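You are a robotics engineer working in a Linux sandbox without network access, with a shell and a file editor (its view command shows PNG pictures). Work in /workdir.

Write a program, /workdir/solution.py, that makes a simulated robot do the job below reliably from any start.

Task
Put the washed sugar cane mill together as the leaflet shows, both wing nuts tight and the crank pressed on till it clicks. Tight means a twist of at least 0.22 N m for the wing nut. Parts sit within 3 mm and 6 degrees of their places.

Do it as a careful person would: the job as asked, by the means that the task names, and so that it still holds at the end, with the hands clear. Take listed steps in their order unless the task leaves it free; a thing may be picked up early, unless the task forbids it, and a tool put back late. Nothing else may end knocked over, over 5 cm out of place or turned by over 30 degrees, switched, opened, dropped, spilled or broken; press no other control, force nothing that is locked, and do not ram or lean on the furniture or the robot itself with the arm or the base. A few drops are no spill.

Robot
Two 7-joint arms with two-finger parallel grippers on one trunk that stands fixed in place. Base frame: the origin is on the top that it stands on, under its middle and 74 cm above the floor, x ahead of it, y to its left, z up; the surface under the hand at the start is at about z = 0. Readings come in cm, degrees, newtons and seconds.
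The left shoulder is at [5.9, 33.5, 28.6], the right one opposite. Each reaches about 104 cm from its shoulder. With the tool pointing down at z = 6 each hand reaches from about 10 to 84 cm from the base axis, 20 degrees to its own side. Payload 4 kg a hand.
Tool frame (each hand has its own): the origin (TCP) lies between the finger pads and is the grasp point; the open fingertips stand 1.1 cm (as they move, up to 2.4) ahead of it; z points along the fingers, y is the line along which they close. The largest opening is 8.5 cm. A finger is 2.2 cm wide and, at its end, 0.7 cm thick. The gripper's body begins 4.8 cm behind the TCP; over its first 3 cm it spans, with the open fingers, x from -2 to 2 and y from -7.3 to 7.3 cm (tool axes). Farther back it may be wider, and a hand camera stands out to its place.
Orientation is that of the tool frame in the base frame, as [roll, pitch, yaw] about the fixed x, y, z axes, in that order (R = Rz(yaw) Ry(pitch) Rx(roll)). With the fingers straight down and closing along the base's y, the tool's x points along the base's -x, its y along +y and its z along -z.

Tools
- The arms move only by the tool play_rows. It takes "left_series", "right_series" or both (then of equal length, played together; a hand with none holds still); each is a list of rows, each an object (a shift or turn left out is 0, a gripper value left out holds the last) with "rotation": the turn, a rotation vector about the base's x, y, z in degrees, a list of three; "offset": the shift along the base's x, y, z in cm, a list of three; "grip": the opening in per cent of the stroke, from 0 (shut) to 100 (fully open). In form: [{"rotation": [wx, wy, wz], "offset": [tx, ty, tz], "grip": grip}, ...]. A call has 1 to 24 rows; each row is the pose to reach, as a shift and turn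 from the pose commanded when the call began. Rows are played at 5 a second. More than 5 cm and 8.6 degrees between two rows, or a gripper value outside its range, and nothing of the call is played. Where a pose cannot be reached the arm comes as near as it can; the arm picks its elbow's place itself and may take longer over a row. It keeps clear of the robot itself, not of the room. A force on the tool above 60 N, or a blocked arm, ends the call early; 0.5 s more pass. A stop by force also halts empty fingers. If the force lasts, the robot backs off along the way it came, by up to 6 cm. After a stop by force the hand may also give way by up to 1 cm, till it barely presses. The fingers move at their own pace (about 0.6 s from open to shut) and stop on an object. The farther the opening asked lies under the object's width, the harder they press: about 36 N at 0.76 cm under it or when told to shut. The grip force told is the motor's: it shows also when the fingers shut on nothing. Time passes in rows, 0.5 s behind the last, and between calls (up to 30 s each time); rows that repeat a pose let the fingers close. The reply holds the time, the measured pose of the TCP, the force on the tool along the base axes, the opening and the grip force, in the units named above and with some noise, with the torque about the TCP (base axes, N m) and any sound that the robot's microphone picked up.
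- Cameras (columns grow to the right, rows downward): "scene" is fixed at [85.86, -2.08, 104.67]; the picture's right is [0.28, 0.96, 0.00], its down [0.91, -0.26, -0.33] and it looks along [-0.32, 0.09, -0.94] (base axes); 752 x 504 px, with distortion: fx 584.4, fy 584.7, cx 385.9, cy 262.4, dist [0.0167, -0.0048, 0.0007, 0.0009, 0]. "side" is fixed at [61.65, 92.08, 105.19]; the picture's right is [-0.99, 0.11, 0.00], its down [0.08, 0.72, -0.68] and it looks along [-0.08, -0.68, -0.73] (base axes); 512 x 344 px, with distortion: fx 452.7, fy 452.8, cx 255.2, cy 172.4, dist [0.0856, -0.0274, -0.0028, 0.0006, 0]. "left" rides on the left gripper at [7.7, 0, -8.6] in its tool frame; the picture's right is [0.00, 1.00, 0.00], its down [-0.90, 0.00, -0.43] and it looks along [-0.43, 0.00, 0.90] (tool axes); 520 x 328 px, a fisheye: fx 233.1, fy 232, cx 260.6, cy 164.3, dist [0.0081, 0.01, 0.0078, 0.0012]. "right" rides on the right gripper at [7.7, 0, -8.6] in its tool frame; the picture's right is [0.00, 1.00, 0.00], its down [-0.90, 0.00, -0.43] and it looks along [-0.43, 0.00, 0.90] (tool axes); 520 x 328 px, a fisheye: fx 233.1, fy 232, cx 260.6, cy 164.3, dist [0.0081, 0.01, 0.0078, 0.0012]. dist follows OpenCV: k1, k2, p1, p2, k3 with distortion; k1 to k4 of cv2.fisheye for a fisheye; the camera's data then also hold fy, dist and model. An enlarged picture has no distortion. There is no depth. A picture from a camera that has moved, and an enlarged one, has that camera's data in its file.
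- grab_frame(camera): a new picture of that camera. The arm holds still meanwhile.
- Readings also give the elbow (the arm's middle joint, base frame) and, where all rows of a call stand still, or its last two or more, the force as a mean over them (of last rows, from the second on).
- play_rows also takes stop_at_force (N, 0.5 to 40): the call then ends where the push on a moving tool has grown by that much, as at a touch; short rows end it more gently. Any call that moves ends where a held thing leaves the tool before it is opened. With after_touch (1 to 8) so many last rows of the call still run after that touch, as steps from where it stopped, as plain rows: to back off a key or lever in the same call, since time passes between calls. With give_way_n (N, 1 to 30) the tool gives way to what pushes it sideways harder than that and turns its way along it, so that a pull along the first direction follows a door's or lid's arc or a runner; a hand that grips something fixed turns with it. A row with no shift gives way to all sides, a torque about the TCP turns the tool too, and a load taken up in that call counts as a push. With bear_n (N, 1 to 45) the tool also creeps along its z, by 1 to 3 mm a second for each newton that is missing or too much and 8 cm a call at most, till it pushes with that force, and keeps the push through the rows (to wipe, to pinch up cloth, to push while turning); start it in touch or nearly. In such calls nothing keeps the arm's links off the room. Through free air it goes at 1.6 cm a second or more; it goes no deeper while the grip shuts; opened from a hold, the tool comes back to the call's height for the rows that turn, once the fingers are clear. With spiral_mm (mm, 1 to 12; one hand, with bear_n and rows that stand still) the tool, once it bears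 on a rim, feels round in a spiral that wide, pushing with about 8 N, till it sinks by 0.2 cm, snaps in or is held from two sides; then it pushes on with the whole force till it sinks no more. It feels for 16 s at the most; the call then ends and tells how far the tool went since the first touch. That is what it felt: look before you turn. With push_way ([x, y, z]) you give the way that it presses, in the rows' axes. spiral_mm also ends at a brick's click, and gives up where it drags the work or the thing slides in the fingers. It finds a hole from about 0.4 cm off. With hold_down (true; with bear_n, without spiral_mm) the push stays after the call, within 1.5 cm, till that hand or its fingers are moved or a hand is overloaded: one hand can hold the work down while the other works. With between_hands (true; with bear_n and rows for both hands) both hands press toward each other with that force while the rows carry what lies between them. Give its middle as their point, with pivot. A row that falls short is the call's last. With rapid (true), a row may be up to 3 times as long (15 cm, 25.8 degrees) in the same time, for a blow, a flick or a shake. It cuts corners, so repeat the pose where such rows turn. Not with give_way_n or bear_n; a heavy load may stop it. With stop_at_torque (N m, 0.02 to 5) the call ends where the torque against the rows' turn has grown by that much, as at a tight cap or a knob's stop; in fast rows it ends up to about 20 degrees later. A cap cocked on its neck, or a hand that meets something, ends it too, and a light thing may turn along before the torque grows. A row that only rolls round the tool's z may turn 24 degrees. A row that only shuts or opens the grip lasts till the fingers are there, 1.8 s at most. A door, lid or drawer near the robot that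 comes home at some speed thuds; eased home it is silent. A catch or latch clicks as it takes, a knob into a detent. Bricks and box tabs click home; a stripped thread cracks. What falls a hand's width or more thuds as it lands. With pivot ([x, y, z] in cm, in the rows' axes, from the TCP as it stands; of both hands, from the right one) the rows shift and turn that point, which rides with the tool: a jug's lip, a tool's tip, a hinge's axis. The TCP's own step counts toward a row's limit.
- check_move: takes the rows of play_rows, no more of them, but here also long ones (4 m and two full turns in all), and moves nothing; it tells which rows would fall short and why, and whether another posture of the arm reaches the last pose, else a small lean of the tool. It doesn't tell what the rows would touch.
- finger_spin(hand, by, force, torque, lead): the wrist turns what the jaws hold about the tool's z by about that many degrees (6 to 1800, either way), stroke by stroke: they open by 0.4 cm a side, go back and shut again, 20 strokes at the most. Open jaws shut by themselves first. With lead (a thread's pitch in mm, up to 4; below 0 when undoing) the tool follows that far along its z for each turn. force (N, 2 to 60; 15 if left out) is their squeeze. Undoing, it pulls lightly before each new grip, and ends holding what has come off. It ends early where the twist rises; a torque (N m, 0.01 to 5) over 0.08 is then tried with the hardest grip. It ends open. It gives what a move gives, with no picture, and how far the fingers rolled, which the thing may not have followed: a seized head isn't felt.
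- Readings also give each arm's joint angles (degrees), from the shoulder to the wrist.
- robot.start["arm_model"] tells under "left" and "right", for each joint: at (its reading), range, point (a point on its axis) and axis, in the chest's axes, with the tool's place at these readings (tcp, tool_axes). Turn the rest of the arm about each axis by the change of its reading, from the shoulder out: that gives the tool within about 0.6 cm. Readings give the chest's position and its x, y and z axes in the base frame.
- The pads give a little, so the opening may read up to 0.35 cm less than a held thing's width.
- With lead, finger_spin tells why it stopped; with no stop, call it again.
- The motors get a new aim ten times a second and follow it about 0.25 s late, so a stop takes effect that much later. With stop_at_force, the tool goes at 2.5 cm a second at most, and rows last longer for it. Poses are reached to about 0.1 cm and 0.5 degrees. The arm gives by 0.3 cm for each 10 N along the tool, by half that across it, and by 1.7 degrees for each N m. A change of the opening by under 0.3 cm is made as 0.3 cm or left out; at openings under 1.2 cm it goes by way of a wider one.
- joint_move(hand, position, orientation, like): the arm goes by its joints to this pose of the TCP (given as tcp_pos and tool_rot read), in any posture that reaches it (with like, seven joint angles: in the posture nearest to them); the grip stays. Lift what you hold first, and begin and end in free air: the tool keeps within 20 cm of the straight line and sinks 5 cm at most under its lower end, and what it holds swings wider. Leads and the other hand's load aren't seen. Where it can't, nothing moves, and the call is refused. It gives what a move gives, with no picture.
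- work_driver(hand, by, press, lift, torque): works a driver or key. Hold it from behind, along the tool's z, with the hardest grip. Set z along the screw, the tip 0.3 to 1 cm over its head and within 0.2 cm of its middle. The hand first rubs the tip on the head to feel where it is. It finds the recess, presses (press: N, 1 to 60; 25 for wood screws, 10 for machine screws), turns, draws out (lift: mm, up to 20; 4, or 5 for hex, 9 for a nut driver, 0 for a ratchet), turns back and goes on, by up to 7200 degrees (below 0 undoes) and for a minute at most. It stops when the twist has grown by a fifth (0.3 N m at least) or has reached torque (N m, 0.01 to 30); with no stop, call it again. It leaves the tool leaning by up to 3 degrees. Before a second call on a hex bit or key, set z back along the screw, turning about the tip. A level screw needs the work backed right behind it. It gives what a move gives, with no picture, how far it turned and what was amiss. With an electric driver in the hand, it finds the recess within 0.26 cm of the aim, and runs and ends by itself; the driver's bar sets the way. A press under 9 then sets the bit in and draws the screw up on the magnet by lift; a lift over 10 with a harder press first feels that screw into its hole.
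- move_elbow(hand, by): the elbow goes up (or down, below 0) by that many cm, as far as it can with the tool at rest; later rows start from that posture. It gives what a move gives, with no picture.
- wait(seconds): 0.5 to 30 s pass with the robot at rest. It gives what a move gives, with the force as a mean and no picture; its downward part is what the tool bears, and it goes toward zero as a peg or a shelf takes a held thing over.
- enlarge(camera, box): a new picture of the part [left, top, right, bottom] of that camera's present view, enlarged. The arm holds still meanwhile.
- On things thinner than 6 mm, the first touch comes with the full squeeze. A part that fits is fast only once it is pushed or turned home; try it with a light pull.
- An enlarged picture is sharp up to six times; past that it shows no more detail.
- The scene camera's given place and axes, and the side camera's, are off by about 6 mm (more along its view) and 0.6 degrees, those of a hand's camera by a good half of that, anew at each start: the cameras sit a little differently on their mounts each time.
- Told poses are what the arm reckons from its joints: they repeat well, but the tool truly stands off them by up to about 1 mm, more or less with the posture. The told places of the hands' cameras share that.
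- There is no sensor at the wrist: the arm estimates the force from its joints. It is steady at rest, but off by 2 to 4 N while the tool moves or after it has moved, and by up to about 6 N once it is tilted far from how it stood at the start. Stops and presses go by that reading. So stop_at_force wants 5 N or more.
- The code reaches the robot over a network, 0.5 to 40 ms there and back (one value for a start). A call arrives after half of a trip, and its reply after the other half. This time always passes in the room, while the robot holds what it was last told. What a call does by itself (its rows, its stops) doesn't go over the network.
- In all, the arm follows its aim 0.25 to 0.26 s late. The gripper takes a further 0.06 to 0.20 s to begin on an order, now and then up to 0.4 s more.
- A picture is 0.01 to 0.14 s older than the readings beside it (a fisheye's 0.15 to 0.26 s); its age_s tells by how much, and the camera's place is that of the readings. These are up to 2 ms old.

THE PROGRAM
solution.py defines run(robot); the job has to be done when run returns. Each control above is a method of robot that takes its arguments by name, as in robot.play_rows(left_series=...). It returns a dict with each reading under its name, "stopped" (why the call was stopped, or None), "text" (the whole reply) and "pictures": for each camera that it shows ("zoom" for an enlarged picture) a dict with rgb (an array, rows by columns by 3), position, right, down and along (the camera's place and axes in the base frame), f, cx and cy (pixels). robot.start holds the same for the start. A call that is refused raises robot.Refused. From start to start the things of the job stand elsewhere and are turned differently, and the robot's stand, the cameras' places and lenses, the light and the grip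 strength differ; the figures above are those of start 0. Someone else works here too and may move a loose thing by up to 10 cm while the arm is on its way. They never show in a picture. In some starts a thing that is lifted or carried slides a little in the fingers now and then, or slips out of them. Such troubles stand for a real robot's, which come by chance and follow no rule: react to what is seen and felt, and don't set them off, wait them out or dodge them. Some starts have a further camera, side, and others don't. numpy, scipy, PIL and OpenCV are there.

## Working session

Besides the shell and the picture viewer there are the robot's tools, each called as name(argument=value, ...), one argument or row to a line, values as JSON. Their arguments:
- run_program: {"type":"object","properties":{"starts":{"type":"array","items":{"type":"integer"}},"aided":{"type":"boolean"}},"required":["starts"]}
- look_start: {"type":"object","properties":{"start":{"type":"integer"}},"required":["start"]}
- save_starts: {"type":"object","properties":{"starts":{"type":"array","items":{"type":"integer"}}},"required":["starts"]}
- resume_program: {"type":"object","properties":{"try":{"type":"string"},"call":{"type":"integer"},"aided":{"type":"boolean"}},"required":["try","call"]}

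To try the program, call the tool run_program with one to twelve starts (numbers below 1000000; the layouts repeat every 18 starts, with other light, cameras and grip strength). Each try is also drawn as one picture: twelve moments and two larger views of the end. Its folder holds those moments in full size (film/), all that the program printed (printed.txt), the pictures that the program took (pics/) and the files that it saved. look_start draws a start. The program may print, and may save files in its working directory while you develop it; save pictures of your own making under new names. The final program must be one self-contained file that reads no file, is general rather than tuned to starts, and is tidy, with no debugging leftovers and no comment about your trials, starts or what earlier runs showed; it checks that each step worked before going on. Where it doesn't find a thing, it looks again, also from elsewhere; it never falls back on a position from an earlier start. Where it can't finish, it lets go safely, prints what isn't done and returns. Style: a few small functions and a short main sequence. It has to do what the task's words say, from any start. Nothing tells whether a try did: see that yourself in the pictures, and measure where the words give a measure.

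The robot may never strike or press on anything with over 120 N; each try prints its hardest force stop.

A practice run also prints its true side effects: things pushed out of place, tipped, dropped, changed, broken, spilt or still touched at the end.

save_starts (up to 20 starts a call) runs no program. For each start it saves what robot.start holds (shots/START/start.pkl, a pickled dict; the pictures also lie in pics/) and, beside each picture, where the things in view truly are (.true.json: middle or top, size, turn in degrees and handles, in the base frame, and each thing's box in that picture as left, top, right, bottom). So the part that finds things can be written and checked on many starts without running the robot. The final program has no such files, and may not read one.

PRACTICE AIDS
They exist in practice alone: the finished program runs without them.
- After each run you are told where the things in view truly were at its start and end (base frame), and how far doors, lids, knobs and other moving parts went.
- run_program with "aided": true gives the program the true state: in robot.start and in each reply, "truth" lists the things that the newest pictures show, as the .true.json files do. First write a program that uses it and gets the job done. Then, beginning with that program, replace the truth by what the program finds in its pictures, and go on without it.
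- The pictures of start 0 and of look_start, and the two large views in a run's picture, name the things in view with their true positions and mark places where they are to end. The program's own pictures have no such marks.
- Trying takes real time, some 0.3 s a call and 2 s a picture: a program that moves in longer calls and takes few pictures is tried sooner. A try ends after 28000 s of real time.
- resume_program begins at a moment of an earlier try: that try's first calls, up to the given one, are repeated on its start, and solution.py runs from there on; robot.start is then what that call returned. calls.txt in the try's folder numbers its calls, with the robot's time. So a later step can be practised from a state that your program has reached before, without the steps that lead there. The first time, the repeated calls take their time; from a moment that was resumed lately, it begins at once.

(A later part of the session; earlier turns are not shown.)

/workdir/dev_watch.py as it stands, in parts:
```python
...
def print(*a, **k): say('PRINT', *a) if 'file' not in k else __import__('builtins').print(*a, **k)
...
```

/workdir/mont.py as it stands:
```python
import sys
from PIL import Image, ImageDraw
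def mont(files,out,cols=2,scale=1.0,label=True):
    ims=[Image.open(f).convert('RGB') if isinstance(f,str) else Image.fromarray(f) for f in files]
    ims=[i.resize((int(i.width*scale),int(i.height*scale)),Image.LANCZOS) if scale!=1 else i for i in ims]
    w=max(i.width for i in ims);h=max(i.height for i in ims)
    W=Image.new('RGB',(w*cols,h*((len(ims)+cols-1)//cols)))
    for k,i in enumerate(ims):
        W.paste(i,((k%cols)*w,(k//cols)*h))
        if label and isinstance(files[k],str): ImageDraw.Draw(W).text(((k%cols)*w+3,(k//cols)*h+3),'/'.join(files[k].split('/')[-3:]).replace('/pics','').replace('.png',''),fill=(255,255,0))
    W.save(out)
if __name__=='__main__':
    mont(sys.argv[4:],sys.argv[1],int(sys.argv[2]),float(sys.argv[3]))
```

```bash
cd /workdir; ls runs/047_start121 runs/047_start121/pics | head -20; ls runs/047_start121/pics | wc -l; grep -n "enlarge" runs/047_start121/calls.txt | awk '{print $1}' | cut -d: -f1 | tr '\n' ' ' | cut -c1-900; cat pics.py; ls runs/047_start122/pics
```

```text
runs/047_start121:
calls.txt
film
film.png
pics
printed.txt
solution.py

runs/047_start121/pics:
000_left.json
000_left.png
000_right.json
000_right.png
000_scene.json
000_scene.png
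000_side.json
000_side.png
007_zoom.json
007_zoom.png
008_zoom.json
716
5 6 7 8 9 10 11 12 13 17 25 30 35 41 49 54 59 64 69 77 84 89 96 101 106 112 115 119 122 128 133 140 145 151 156 161 169 172 178 186 191 199 204 209 212 218 223 228 233 239 242 248 253 258 264 269 274 277 283 290 295 300 305 310 313 319 326 332 337 342 345 351 359 364 372 391 398 411 421 426 433 436 444 449 454 462 468 471 472 473 474 475 476 477 478 479 484 493 499 506 519 529 537 545 553 563 571 577 586 593 598 603 610 618 623 628 633 638 645 650 660 665 666 667 668 669 670 671 672 673 678 686 692 699 712 723 731 739 748 757 765 771 780 788 794 799 806 813 818 823 828 833 840 845 855 860 861 862 863 864 865 866 867 868 873 882 888 895 908 918 927 935 944 953 961 967 976 984 989 994 1001 1008 1013 1018 1023 1028 1035 1040 1051 1056 1057 1058 1059 1060 1061 1062 1063 1064 1069 1078 1084 1091 1104 1114 1122 1130 1138 1147 1155 1161 1170 1177 1182 1187 1194 1202 1207 1212 1217 1222 1229 123
"""pics.py RUN cols scale CALL... : the enlarged pictures taken at or just before these calls"""
import glob,sys,cv2
from mont import mont
run=glob.glob(f'runs/{sys.argv[1]}*')[0]
calls=[int(l.split()[0]) for l in open(run+'/calls.txt') if l.split()[-1]=='enlarge']
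fs=sorted(glob.glob(run+'/pics/*_zoom.png'),key=lambda f:int(f.split('/')[-1].split('_')[0]))
def pic_file(c): return fs[max(k for k,x in enumerate(calls) if x<=int(c))]
if __name__=='__main__':
    print(len(calls),len(fs),[pic_file(c).split('/')[-1] for c in sys.argv[4:]])
    mont([cv2.imread(pic_file(c))[...,::-1] for c in sys.argv[4:]],'/tmp/a.png',int(sys.argv[2]),float(sys.argv[3]))
000_left.json
000_left.png
000_right.json
000_right.png
000_scene.json
000_scene.png
000_side.json
000_side.png
007_zoom.json
007_zoom.png
008_zoom.json
008_zoom.png
009_zoom.json
009_zoom.png
010_zoom.json
010_zoom.png
011_zoom.json
011_zoom.png
012_zoom.json
012_zoom.png
013_zoom.json
013_zoom.png
014_zoom.json
014_zoom.png
015_zoom.json
015_zoom.png
020_zoom.json
020_zoom.png
030_zoom.json
030_zoom.png
036_zoom.json
036_zoom.png
042_zoom.json
042_zoom.png
049_zoom.json
049_zoom.png
```

```bash
cd /workdir; python3 pics.py 047_start121 4 0.6 359 364 372 391 398 411 421 426 433 436 444 449 454 462 468 484
```

```text
354 354 ['400_zoom.png', '405_zoom.png', '414_zoom.png', '434_zoom.png', '441_zoom.png', '455_zoom.png', '465_zoom.png', '470_zoom.png', '478_zoom.png', '481_zoom.png', '489_zoom.png', '495_zoom.png', '500_zoom.png', '508_zoom.png', '514_zoom.png', '531_zoom.png']
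```

View /tmp/a.png

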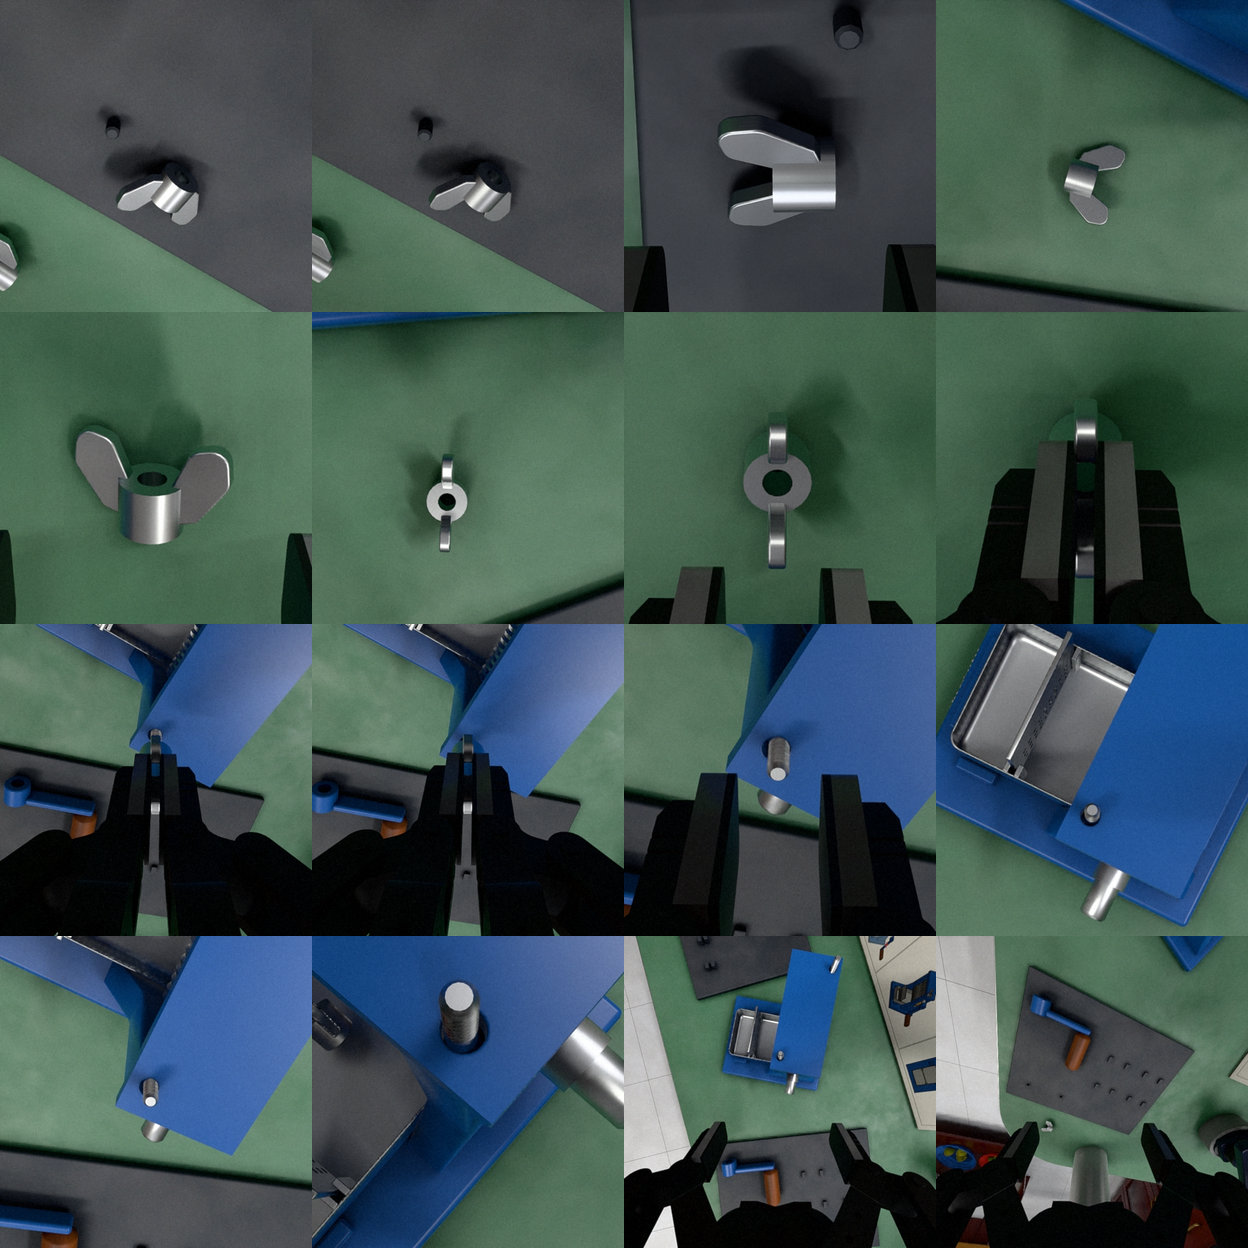

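```bash
cd /workdir; sed -n 424,446p runs/047_start121/calls.txt | tr '\n' ';'; python3 pics.py 047_start121 3 0.9 426 433 436; python3 - <<'E'
import json,numpy as np
for n in (470,478,481,489):
    d=json.load(open(f'/workdir/runs/047_start121/pics/{n}_zoom.json')); print(n,np.round(d['position'],2),np.round(d['along'],3),round(d['f']))
E
```

```text
424 616.7 s play_rows;425 617.7 s wait;426 617.7 s enlarge;427 619.1 s play_rows;428 622.6 s play_rows;429 625.1 s play_rows;430 626.5 s play_rows;431 627.2 s play_rows;432 628.2 s wait;433 628.2 s enlarge;434 629.2 s play_rows;435 630.2 s wait;436 630.2 s enlarge;437 631.3 s play_rows;438 632.5 s play_rows;439 633.2 s play_rows;440 649.4 s play_rows;441 650.3 s play_rows;442 651.6 s play_rows;443 652.6 s wait;444 652.6 s enlarge;445 654.3 s play_rows;446 656.5 s play_rows;354 354 ['470_zoom.png', '478_zoom.png', '481_zoom.png']
470 [42.5  18.   12.57] [ 0.097 -0.406 -0.908] 1220
478 [49.32 -4.43 29.27] [-0.327  0.278 -0.903] 540
481 [49.31 -4.41 28.16] [-0.329  0.28  -0.902] 545
489 [50.28 -5.35 30.72] [-0.326  0.279 -0.903] 1164
```

View /tmp/a.png

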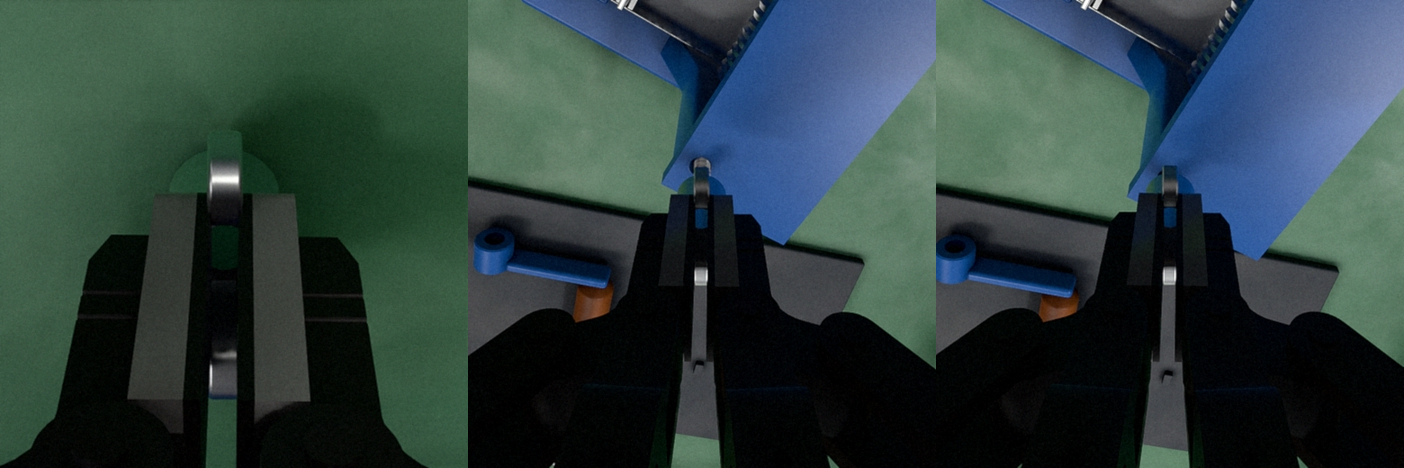

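```bash
cd /workdir && wc -l src/* && cat src/a_geometry.py src/b_shapes.py
```

```text
  228 src/a_geometry.py
  210 src/b_shapes.py
  268 src/c_vision.py
  157 src/d_arm.py
  301 src/e_bench.py
  207 src/f_plans.py
  201 src/g_handling.py
  230 src/h_steps.py
   58 src/i_main.py
 1860 total
"""Puts the sugar cane mill together in the leaflet's order.

Each thing is known by its shape, which is fitted to the edges in the cameras' pictures. A part is
taken with a grip that suits its seat, by way of the table or the other hand if need be, lined up by
sight, eased in by touch and checked. A step that goes wrong is begun again from a new look.
"""
import collections
import contextlib
import functools
import itertools

import cv2
import numpy as np
from scipy.sparse.csgraph import dijkstra
from scipy.spatial import ConvexHull
from scipy.spatial.transform import Rotation

# ---------------------------------------------------------------- poses (4 x 4, cm, degrees)

X, Y, Z = np.eye(3)


def unit(v):
    v = np.asarray(v, float)
    return v / np.linalg.norm(v, axis=-1, keepdims=True)


def shift(x=0.0, y=0.0, z=0.0):
    pose = np.eye(4)
    pose[:3, 3] = x, y, z
    return pose


def turn(rotvec):
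    pose = np.eye(4)
    pose[:3, :3] = Rotation.from_rotvec(np.asarray(rotvec, float), degrees=True).as_matrix()
    return pose


def nudge(six):
    """The pose of a shift and a rotation vector."""
    return shift(*six[:3]) @ turn(six[3:])


def axes(origin, y, z):
    """The pose at origin with the given z axis and with its y axis nearest to y."""
    z = unit(z)
    x = unit(np.cross(y, z))
    pose = shift(*origin)
    pose[:3, :3] = np.c_[x, np.cross(z, x), z]
    return pose


def flat(pose):
    """The nearest upright pose at height 0."""
    return axes(pose[:3, 3] * [1, 1, 0], pose[:3, 1], Z)


def inv(pose):
    return np.linalg.inv(pose)


def apply(pose, points):
    return np.asarray(points, float) @ pose[:3, :3].T + pose[:3, 3]


def rotvec_of(pose):
    return Rotation.from_matrix(pose[:3, :3]).as_rotvec(degrees=True)


def gap(a, b):
    """Distance and angle between two poses."""
    step = inv(a) @ b
    return np.linalg.norm(step[:3, 3]), np.linalg.norm(rotvec_of(step))


def between(a, b, step, angle):
    """Poses on the straight way from a to b, at most step and angle apart; b is the last."""
    length, rotation = gap(a, b)[0], rotvec_of(b @ inv(a))
    count = int(max(length / step, np.linalg.norm(rotation) / angle)) + 1
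    poses = np.array([turn(rotation * k / count) @ a for k in range(1, count + 1)])
    poses[:, :3, 3] = np.linspace(a[:3, 3], b[:3, 3], count + 1)[1:]
    return list(poses)


def tilt_of(a, b):
    """The angle between two directions."""
    return np.degrees(np.arccos(np.clip(unit(a) @ unit(b), -1, 1)))


# ---------------------------------------------------------------- shapes made of convex solids

MARK = 2


def box(xs, ys, zs, bevel=0.0):
    corners = np.array(list(itertools.product(sorted(xs), sorted(ys), sorted(zs))), float)
    if not bevel:
        return corners
    outward = np.sign(corners - corners.mean(0))
    arcs = unit([v for v in itertools.product((0, 1), repeat=3) if 0 < sum(v) < 3])
    return ((corners - outward * bevel)[:, None] + bevel * outward[:, None] * arcs).reshape(-1, 3)


def prism(outline, axis, span):
    """The outline, given in the two other axes, drawn out along one axis."""
    return np.vstack([np.insert(np.array(outline, float), axis, end, axis=1) for end in span])


def lathe(profile, axis=2, centre=(0.0, 0.0), sides=24):
    """A round body from (place along the axis, radius) pairs."""
    angle = np.arange(sides) * 2 * np.pi / sides
    ring = np.c_[np.cos(angle), np.sin(angle)] * 2 / (1 + np.cos(np.pi / sides))
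    return np.vstack([np.insert(ring * radius + centre, axis, at, axis=1) for at, radius in profile])


def rounded(half_x, half_y, radius):
    """The outline of a rectangle with round corners."""
    return np.array([(np.sign(np.cos(middle)) * (half_x - radius) + radius * np.cos(middle + more),
                      np.sign(np.sin(middle)) * (half_y - radius) + radius * np.sin(middle + more))
                     for middle in np.radians([45, 135, 225, 315]) for more in np.radians([-45, -15, 15, 45])])


def circle(centre, radius, axis):
    ring = lathe([(centre[axis], radius)], axis, np.delete(centre, axis), 12)
    return np.vstack([ring, ring[:1]])


class Shape:
    """A union of convex solids, with points strewn along its edges.

    Of a smooth solid only the outline counts as an edge. Marks are lines drawn on the
    surface, as (points, normal); they count only when seen from the front.
    """

    def __init__(self, sharp=(), smooth=(), marks=(), spacing=0.2):
        self.solids = [np.asarray(s, float) for s in (*sharp, *smooth)]
        self.planes, rows = [], []
        for index, corners in enumerate(self.solids):
            hull = ConvexHull(corners)
            self.planes.append(np.unique(hull.equations.round(6), axis=0))
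            for face, side in np.argwhere(hull.neighbors > np.arange(len(hull.neighbors))[:, None]):
                n1, n2 = hull.equations[[face, hull.neighbors[face, side]], :3]
                if n1 @ n2 < 0.9999:
                    a, b = corners[np.delete(hull.simplices[face], side)]
                    rows += self._strew(a, b, n1, n2, index < len(sharp) and n1 @ n2 < 0.6, spacing)
        rows = np.array(rows)
        self.all_planes = np.vstack(self.planes)
        self.first_plane = np.cumsum([0] + [len(p) for p in self.planes[:-1]])
        point, n1, n2 = rows[:, :3], rows[:, 6:9], rows[:, 9:12]
        rows = rows[(self.distance(point + 0.02 * n1 - 0.004 * n2) > 0)
                    & (self.distance(point + 0.02 * n2 - 0.004 * n1) > 0)]
        drawn = [row for line, normal in marks for a, b in zip(line, line[1:])
                 for row in self._strew(np.array(a, float), np.array(b, float), normal, normal, MARK, spacing)]
        self.edges = np.vstack([rows, *drawn])
        self.corners = np.vstack(self.solids)
        self.corners = self.corners[ConvexHull(self.corners).vertices]
        self.skin = np.vstack([self.edges[:, :3], self.corners])
        self.skin = self.skin[np.unique((self.skin / min(spacing, 0.3)).round(), axis=0, return_index=True)[1]]
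        self.skin = np.vstack([self.skin, self.corners])
        self.low, self.high = self.corners.min(0), self.corners.max(0)
        self.centre = (self.low + self.high) / 2
        self.radius = np.linalg.norm(self.corners - self.centre, axis=1).max()

    @staticmethod
    def _strew(a, b, n1, n2, crease, spacing):
        length = np.linalg.norm(b - a)
        count = max(1, round(length / spacing))
        return [np.r_[a + (b - a) * (k + 0.5) / count, (b - a) / length, n1, n2, crease, length / count / spacing]
                for k in range(count)]

    def distance(self, points):
        """A lower bound of each point's distance from the shape; below 0 inside."""
        heights = points @ self.all_planes[:, :3].T + self.all_planes[:, 3]
        return np.maximum.reduceat(heights, self.first_plane, axis=1).min(1)

    def entry(self, eye, points, margin=0.0):
        """At what share of the way from eye to each point the shape, grown by margin, begins; inf if not."""
        height = self.all_planes[:, :3] @ eye + self.all_planes[:, 3] - margin
        slope = (points - eye) @ self.all_planes[:, :3].T
        crossing = -height / np.where(np.abs(slope) < 1e-9, 1e-9, slope)
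        enter = np.maximum.reduceat(np.where(slope <= -1e-9, crossing, 0), self.first_plane, axis=1)
        leave = np.minimum.reduceat(np.where(slope > -1e-9, crossing, np.inf), self.first_plane, axis=1)
        return np.where(enter < leave, enter, np.inf).min(1)

    def top(self, pose):
        """Some points on the faces that look up when the shape has this pose."""
        corners, back = apply(pose, self.corners), inv(pose)
        below = np.random.default_rng(0).uniform(corners.min(0), corners.max(0), (400, 3))
        eye = apply(back, 500 * Z)
        rays = apply(back, below) - eye
        share = self.entry(eye, eye + rays)
        points = eye + rays[share < 2] * share[share < 2, None]
        return points[self.distance(points + 0.05 * back[:3, 2]) > 0.04][:50]

    def seen_edges(self, eye, most=None):
        """The edge points in view from eye, their directions and their shares of the length."""
        sight, least = unit(eye - self.edges[:, :3]), 0.6 * (self.edges[:, 12] == MARK)
        front1 = np.einsum('ij,ij->i', sight, self.edges[:, 6:9]) > least
        front2 = np.einsum('ij,ij->i', sight, self.edges[:, 9:12]) > least
        rows = self.edges[(front1 != front2) | (front1 & (self.edges[:, 12] > 0))]
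        if most and len(rows) > most:
            rows = rows[np.linspace(0, len(rows) - 1, most).astype(int)]
        rows = rows[self.entry(eye, rows[:, :3], -0.01) > 1]
        return rows[:, :3], rows[:, 3:6], rows[:, 13]


def clearance(these, those, enough=3.0):
    """The least distance between two lists of (shape, pose), but no more than enough."""
    least = enough
    for (a, pose_a), (b, pose_b) in itertools.product(these, those):
        if np.linalg.norm(apply(pose_a, a.centre) - apply(pose_b, b.centre)) < a.radius + b.radius + least:
            step = inv(pose_b) @ pose_a
            for one, other, place in ((a, b, step), (b, a, inv(step))):
                points = apply(place, one.skin)
                beyond = np.maximum(other.low - points, points - other.high).max(1)
                near = beyond < least
                least = np.maximum(other.distance(points[near]), beyond[near]).min(initial=least)
    return least


def lowest(shape, pose):
    return apply(pose, shape.corners)[:, 2].min()


def grounded(shape, pose):
    """The pose, raised or lowered so that the shape touches the table."""
    return shift(z=-lowest(shape, pose)) @ pose
# ---------------------------------------------------------------- the shapes of the things

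SIDES = (-1, 1)
AXIS_Y = 3.77
PAN_Y = -0.25
POST_X = 5.21
STUDS = [(side * POST_X, AXIS_Y - side * 1.91) for side in SIDES]
BOARD_TOP = 0.8
CARD = shift(y=-9.5, z=0.3) @ turn(X * 60)


def frame_shape():
    """The origin is under the middle of the base; x runs along the rollers and y to the back."""
    sharp, smooth = [], [box((-7.5, 7.5), (-9.25, 9.25), (0.3, 1.3), 0.22)]
    for side, stud in zip(SIDES, STUDS):
        post = (side * 4.32, side * 6.1)
        for half in SIDES:
            def y(*offsets):
                return [AXIS_Y + half * offset for offset in offsets]
            smooth.append(box(post, y(1.22, 2.8), (1.3, 13.0), 0.13))
            sharp += [box(side * POST_X + face * np.array([0.33, 0.89]), y(0.84, 1.36), (1.3, 13.0)) for face in SIDES]
            smooth.append(prism(list(zip(y(0.84, 0.73, 0.73, 0.84), (6.37, 5.95, 1.3, 1.3))), 0, post))
            smooth.append(prism(list(zip(y(0.73, 0.42, 0.42, 0.73), (5.95, 5.64, 1.3, 1.3))), 0, post))
            smooth.append(prism(list(zip(y(0.42, 0.0, 0.0, 0.42), (5.64, 5.53, 1.3, 1.3))), 0, post))
        smooth.append(prism([(AXIS_Y + half * reach, z) for half in SIDES for reach, z in ((4.6, 1.25), (2.8, 5.3))],
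                            0, post))
        smooth.append(lathe([(12.9, 0.3), (15.1, 0.3), (15.2, 0.2)], 2, stud, 16))
        smooth.append(box((-2.92, 2.92), (PAN_Y + side * 7.7, PAN_Y + side * 8.3), (1.2, 2.08), 0.08))
        smooth.append(box((side * 4.3, side * 4.9), (-7.2, -4.8), (1.2, 2.08), 0.08))
    return Shape(sharp, smooth, spacing=0.25)


def pan_shape():
    outer, inner = rounded(4.1, 7.5, 0.83), rounded(4.0, 7.4, 0.73)
    walls = [prism([outer[k - 1], outer[k], inner[k], inner[k - 1]], 2, (0.4, 2.2)) for k in range(len(outer))]
    ribs = [box((side * 3.35, side * 4.05), (-3.5 + half * 0.21, -3.5 + half * 0.49), (0.3, 2.2))
            for side in SIDES for half in SIDES]
    floor = np.vstack([prism(outer, 2, (0.41,)), prism(rounded(3.75, 7.15, 0.5), 2, (0.0,))])
    return Shape(walls + ribs, [floor], spacing=0.2)


def sieve_shape():
    """Its lowest row of holes tells which way is down."""
    holes = [(circle((x, side * 0.15, 0.55), 0.17, 1), side * Y) for x in np.linspace(-2.6, 2.6, 9) for side in SIDES]
    return Shape([box((-3.7, 3.7), (-0.15, 0.15), (0.0, 4.2))], marks=holes, spacing=0.1)


def roller_shape(radius, *shaft):
    return Shape([], [lathe([(-4.08, radius), (4.08, radius)], 0), *(lathe(piece, 0) for piece in shaft)], spacing=0.2)


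def drive_shape():
    """The long end of the shaft tells this roller from the other, so its edges count more."""
    shape = roller_shape(1.98, [(-6.3, 0.75), (7.38, 0.75)], [(7.3, 0.58), (8.9, 0.58), (9.08, 0.45)])
    shape.edges[shape.edges[:, 0] > 6.6, -1] *= 4
    return shape


def block_shape():
    across = np.linspace(-1, 1, 7)
    hollow = list(zip(across * 0.61, 1.6 - 0.27 * (1 - across ** 2)))
    slices = [prism([(y, end * z) for y, z in pair for end in SIDES], 0, (-0.9, 0.9)) for pair in zip(hollow, hollow[1:])]
    cheeks = [box((-0.9, 0.9), (side * 0.58, side * 0.8), (-1.6, 1.6), 0.07) for side in SIDES]
    ribs = [box((-0.29, 0.29), (side * 0.65, side * 1.19), (-1.6, 1.6), 0.07) for side in SIDES]
    return Shape([], slices + cheeks + ribs, spacing=0.08)


def plate_shape():
    """The holes tell which face is up, so they count more."""
    lugs = [box((side * 4.4, side * 6.0), (-0.75, 0.75), (-1.5, 0.1)) for side in SIDES]
    holes = [(circle((x, y - AXIS_Y, 0.4 + 0.4 * side), 0.4, 2), side * Z) for x, y in STUDS for side in SIDES]
    shape = Shape([box((-6.6, 6.6), (-2.8, 2.8), (0.0, 0.8)), *lugs], marks=holes, spacing=0.2)
    shape.edges[shape.edges[:, 12] == MARK, -1] *= 3
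    return shape


def nut_shape():
    wing = [(0.55, 0.23), (1.11, 0.42), (1.79, 1.41), (1.8, 1.62), (1.74, 2.02), (1.61, 2.18), (1.43, 2.23),
            (0.94, 2.13), (0.5, 1.2)]
    wings = [prism([(side * x, z) for x, z in wing], 1, (-0.175, 0.175)) for side in SIDES]
    return Shape([lathe([(0.0, 0.76), (1.23, 0.76)]), *wings], spacing=0.06)


def crank_shape():
    """The origin is the mouth of the bore, x is its axis and the arm hangs along -z."""
    hub = lathe([(0.0, 1.2), (0.1, 1.3), (2.13, 1.3), (2.23, 1.2)], 0)
    handle = lathe([(2.13, 0.75), (2.33, 1.05), (2.68, 1.3), (8.1, 1.3), (8.45, 1.1), (8.65, 0.75)], 0, (0.0, -7.5))
    return Shape([], [hub, box((1.2, 2.02), (-0.88, 0.88), (-8.33, 0.0), 0.25), handle], spacing=0.15)


def board_shape(half_x, half_y, top, chocks, pegs=()):
    """A board with small chocks and pegs on it that reach up to top."""
    chocks = [box((x - 0.6, x + 0.6), (y - 0.38, y + 0.38), (0.7, top)) for x, y in chocks]
    pegs = [lathe([(0.7, 0.3), (top, 0.3)], 2, peg, 6) for peg in pegs]
    return Shape([box((-half_x, half_x), (-half_y, half_y), (0.0, BOARD_TOP))], chocks + pegs, spacing=0.5)


def leaflet_shape():
    return Shape([apply(CARD, box((-21, 21), (0, 30), (-0.3, 0))), box((-20, 20), (-9.2, 9.65), (0.0, 0.2))], spacing=0.7)


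# ---------------------------------------------------------------- the shapes of the robot

WRIST = Shape([lathe([(-9.8, 3.75), (-12.0, 3.8), (-14.0, 4.6), (-36.0, 4.8)], sides=12),
               box((-5.5, -2.0), (-2, 2), (-11.7, -7.7)),
               prism([(6.3, -9.4), (9.0, -8.2), (10.1, -10.5), (7.3, -11.9), (3.5, -13.0), (3.5, -11.5)], 1, (-1.4, 1.4)),
               box((3.5, 8.3), (-4.6, 4.6), (-16.2, -13.9))], spacing=0.6)
# The upper arm's shape widens, since the elbow wanders aside.
UPPER_ARM = Shape([np.vstack([lathe([(0.0, 5.2)], sides=8) * [1, 1.3, 1], lathe([(42.0, 7.0)], sides=8) * [1, 1.7, 1]])],
                  spacing=1.5)
FOREARM = Shape([lathe([(0.0, 5.5), (34.0, 5.5)], sides=8)], spacing=1.5)
COLUMN = Shape([lathe([(0.0, 5.0), (16.0, 5.0), (28.0, 6.5), (33.0, 5.0)], sides=10)], spacing=1.5)
MAST = Shape([box((-12, 5), (-4.5, 4.5), (0, 12)), lathe([(0.0, 3.5), (90.0, 3.5)], sides=8)], spacing=1.5)


def fingertip(width):
    """How far the fingertips stand ahead of the TCP at this opening."""
    return np.sqrt(5.75 ** 2 - (width / 2 - 0.57) ** 2) - 3.3


@functools.lru_cache(None)
def fingers_shape(width):
    half, tip = width / 2, fingertip(width)
    knuckle = np.array([5.5 + 0.7 * width / 8.5, -6.4 - 2.4 * width / 8.5])

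    def link(a, b, half_x):
        return prism([end + (y, z) for end in map(np.array, (a, b)) for y, z in rounded(0.6, 0.6, 0.55)[::2]], 0,
                     (-half_x, half_x))

    finger = [box((-1.1, 1.1), (half, half + 0.7), (tip - 3.75, tip)),
              prism([(half + 0.6, tip - 0.4), (half + 1.3, tip - 1.5), (half + 1.3, tip - 4.2), (half + 0.6, tip - 4.2)],
                    0, (-0.75, 0.75)),
              link((half + 0.65, tip - 4.3), (1.32, -7.75), 1.95),
              link((half + 0.65, tip - 4.3), (half + 2.45, tip - 4.9), 1.35),
              link((half + 2.45, tip - 4.9), knuckle, 1.35),
              link(knuckle, (3.0, -8.6), 1.35)]
    palm = prism([(-2.2, -5.0), (2.2, -5.0), (4.2, -8.3), (3.75, -10), (-3.75, -10), (-4.2, -8.3)], 0, (-2, 2))
    return Shape([*(solid * [1, side, 1] for solid in finger for side in SIDES), palm], spacing=0.4)


def gripper(pose, width):
    """The fingers and the wrist at this pose and opening, as a list of (shape, pose)."""
    return [(fingers_shape(round(float(np.clip(width, 0, 8.5)), 1)), pose), (WRIST, pose)]


# ---------------------------------------------------------------- the kinds of things

UPRIGHT = 0 * Z
TILTS = [tilt * apply(turn(Z * 360 * k / count), X) for tilt in range(0, 181, 20)
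         for count in [max(1, round(18 * np.sin(np.radians(tilt))))] for k in range(count)]


class Kind:
    """A kind of thing: its shape, its colours, the ways it rests and the turns that leave it the same.

    wobble is by how many degrees it may be off a rest; rolls is the axis that it rolls about when it lies;
    stands are the ways to set it down, if these aren't just its rests. Slants are all the ways it may lie
    when it leans on something low.
    """

    def __init__(self, name, shape, colours, rests=(UPRIGHT,), same=(), wobble=0.01, rolls=None, stands=None):
        self.name, self.shape, self.colours, self.wobble, self.rolls = name, shape, colours.split(), wobble, rolls
        self.same = [np.eye(4)] + [turn(rotvec) for rotvec in same]
        self.rests, self.stands, slants = ([grounded(shape, turn(rotvec) @ shift(*-shape.centre)) for rotvec in rotvecs]
                                           for rotvecs in (rests, stands or rests, TILTS))
        self.slants = [pose for pose in slants if self.middle(pose)[2] < self.middle(self.rests[0])[2] + 1.3]

    def middle(self, pose):
        return apply(pose, self.shape.centre)

    def can_roll(self, pose):
        return self.rolls is not None and abs(pose[2, :3] @ self.rolls) < 0.3

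    def level(self, pose):
        """The pose of a lying round thing without its roll."""
        if not self.can_roll(pose):
            return pose
        up = pose[2, :3]
        return pose @ turn(self.rolls * -np.degrees(np.arctan(up @ np.roll(self.rolls, 1) / (up @ np.roll(self.rolls, 2)))))

    def variants(self, pose):
        """The poses in which the thing is as good as at this one."""
        return [self.level(pose) @ same for same in self.same]

    def nearest(self, pose, like):
        """The variant of a pose that is turned most like another pose."""
        return min(self.variants(pose), key=lambda variant: gap(variant, like)[1])

    def gap(self, a, b):
        """Distance and angle between two poses of this kind."""
        return gap(self.nearest(a, self.level(b)), self.level(b))


ROLLS = [X * 12, X * -12, X * 25, X * -25]
FRAME = Kind('frame', frame_shape(), 'blue')
LEAFLET = Kind('leaflet', leaflet_shape(), 'light')
WIDE_BOARD = Kind('wide board', board_shape(13, 12, 1.8, itertools.product((2.9, 8.1), (-8.1, -6.9))), 'dark', same=[Z * 180])
LONG_BOARD = Kind('long board', board_shape(11.5, 15, 1.6, itertools.product((-3.9, 2.1), (2.0, 5.4, 9.4, 12.9)),
                                            [(7.6, -3.8), (7.6, -10.8)]), 'dark', same=[Z * 180])
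PAN = Kind('juice pan', pan_shape(), 'light', wobble=2)
SIEVE = Kind('sieve', sieve_shape(), 'light', [UPRIGHT, X * 90], [Z * 180], stands=[X * 90])
LOWER = Kind('lower roller', roller_shape(1.95, [(-6.3, 0.75), (6.3, 0.75)]), 'light', same=[Z * 180, *ROLLS], rolls=X)
DRIVE = Kind('drive roller', drive_shape(), 'light', same=ROLLS, rolls=X)
BLOCK = Kind('bearing block', block_shape(), 'warm', [UPRIGHT, Y * 90, X * 90, rotvec_of(turn(Y * 32) @ turn(X * 90))],
             np.eye(3) * 180, 0.3, stands=[UPRIGHT, Y * 90, X * 90])
PLATE = Kind('top plate', plate_shape(), 'blue', [UPRIGHT, X * 36, X * 90, X * 180], [Z * 180], 2, stands=[UPRIGHT])
NUT = Kind('wing nut', nut_shape(), 'light', [UPRIGHT, X * 90, X * 121, X * 180, Y * 49], [Z * 180], 1, Z, [UPRIGHT, X * 90])
CRANK = Kind('crank', crank_shape(), 'blue warm', [X * 90, X * -90, Y * -80.3], wobble=1)
BOARDS = (LONG_BOARD, WIDE_BOARD)
PARTS = (PLATE, CRANK, BLOCK, BLOCK, PAN, DRIVE, LOWER, NUT, NUT, SIEVE)
```

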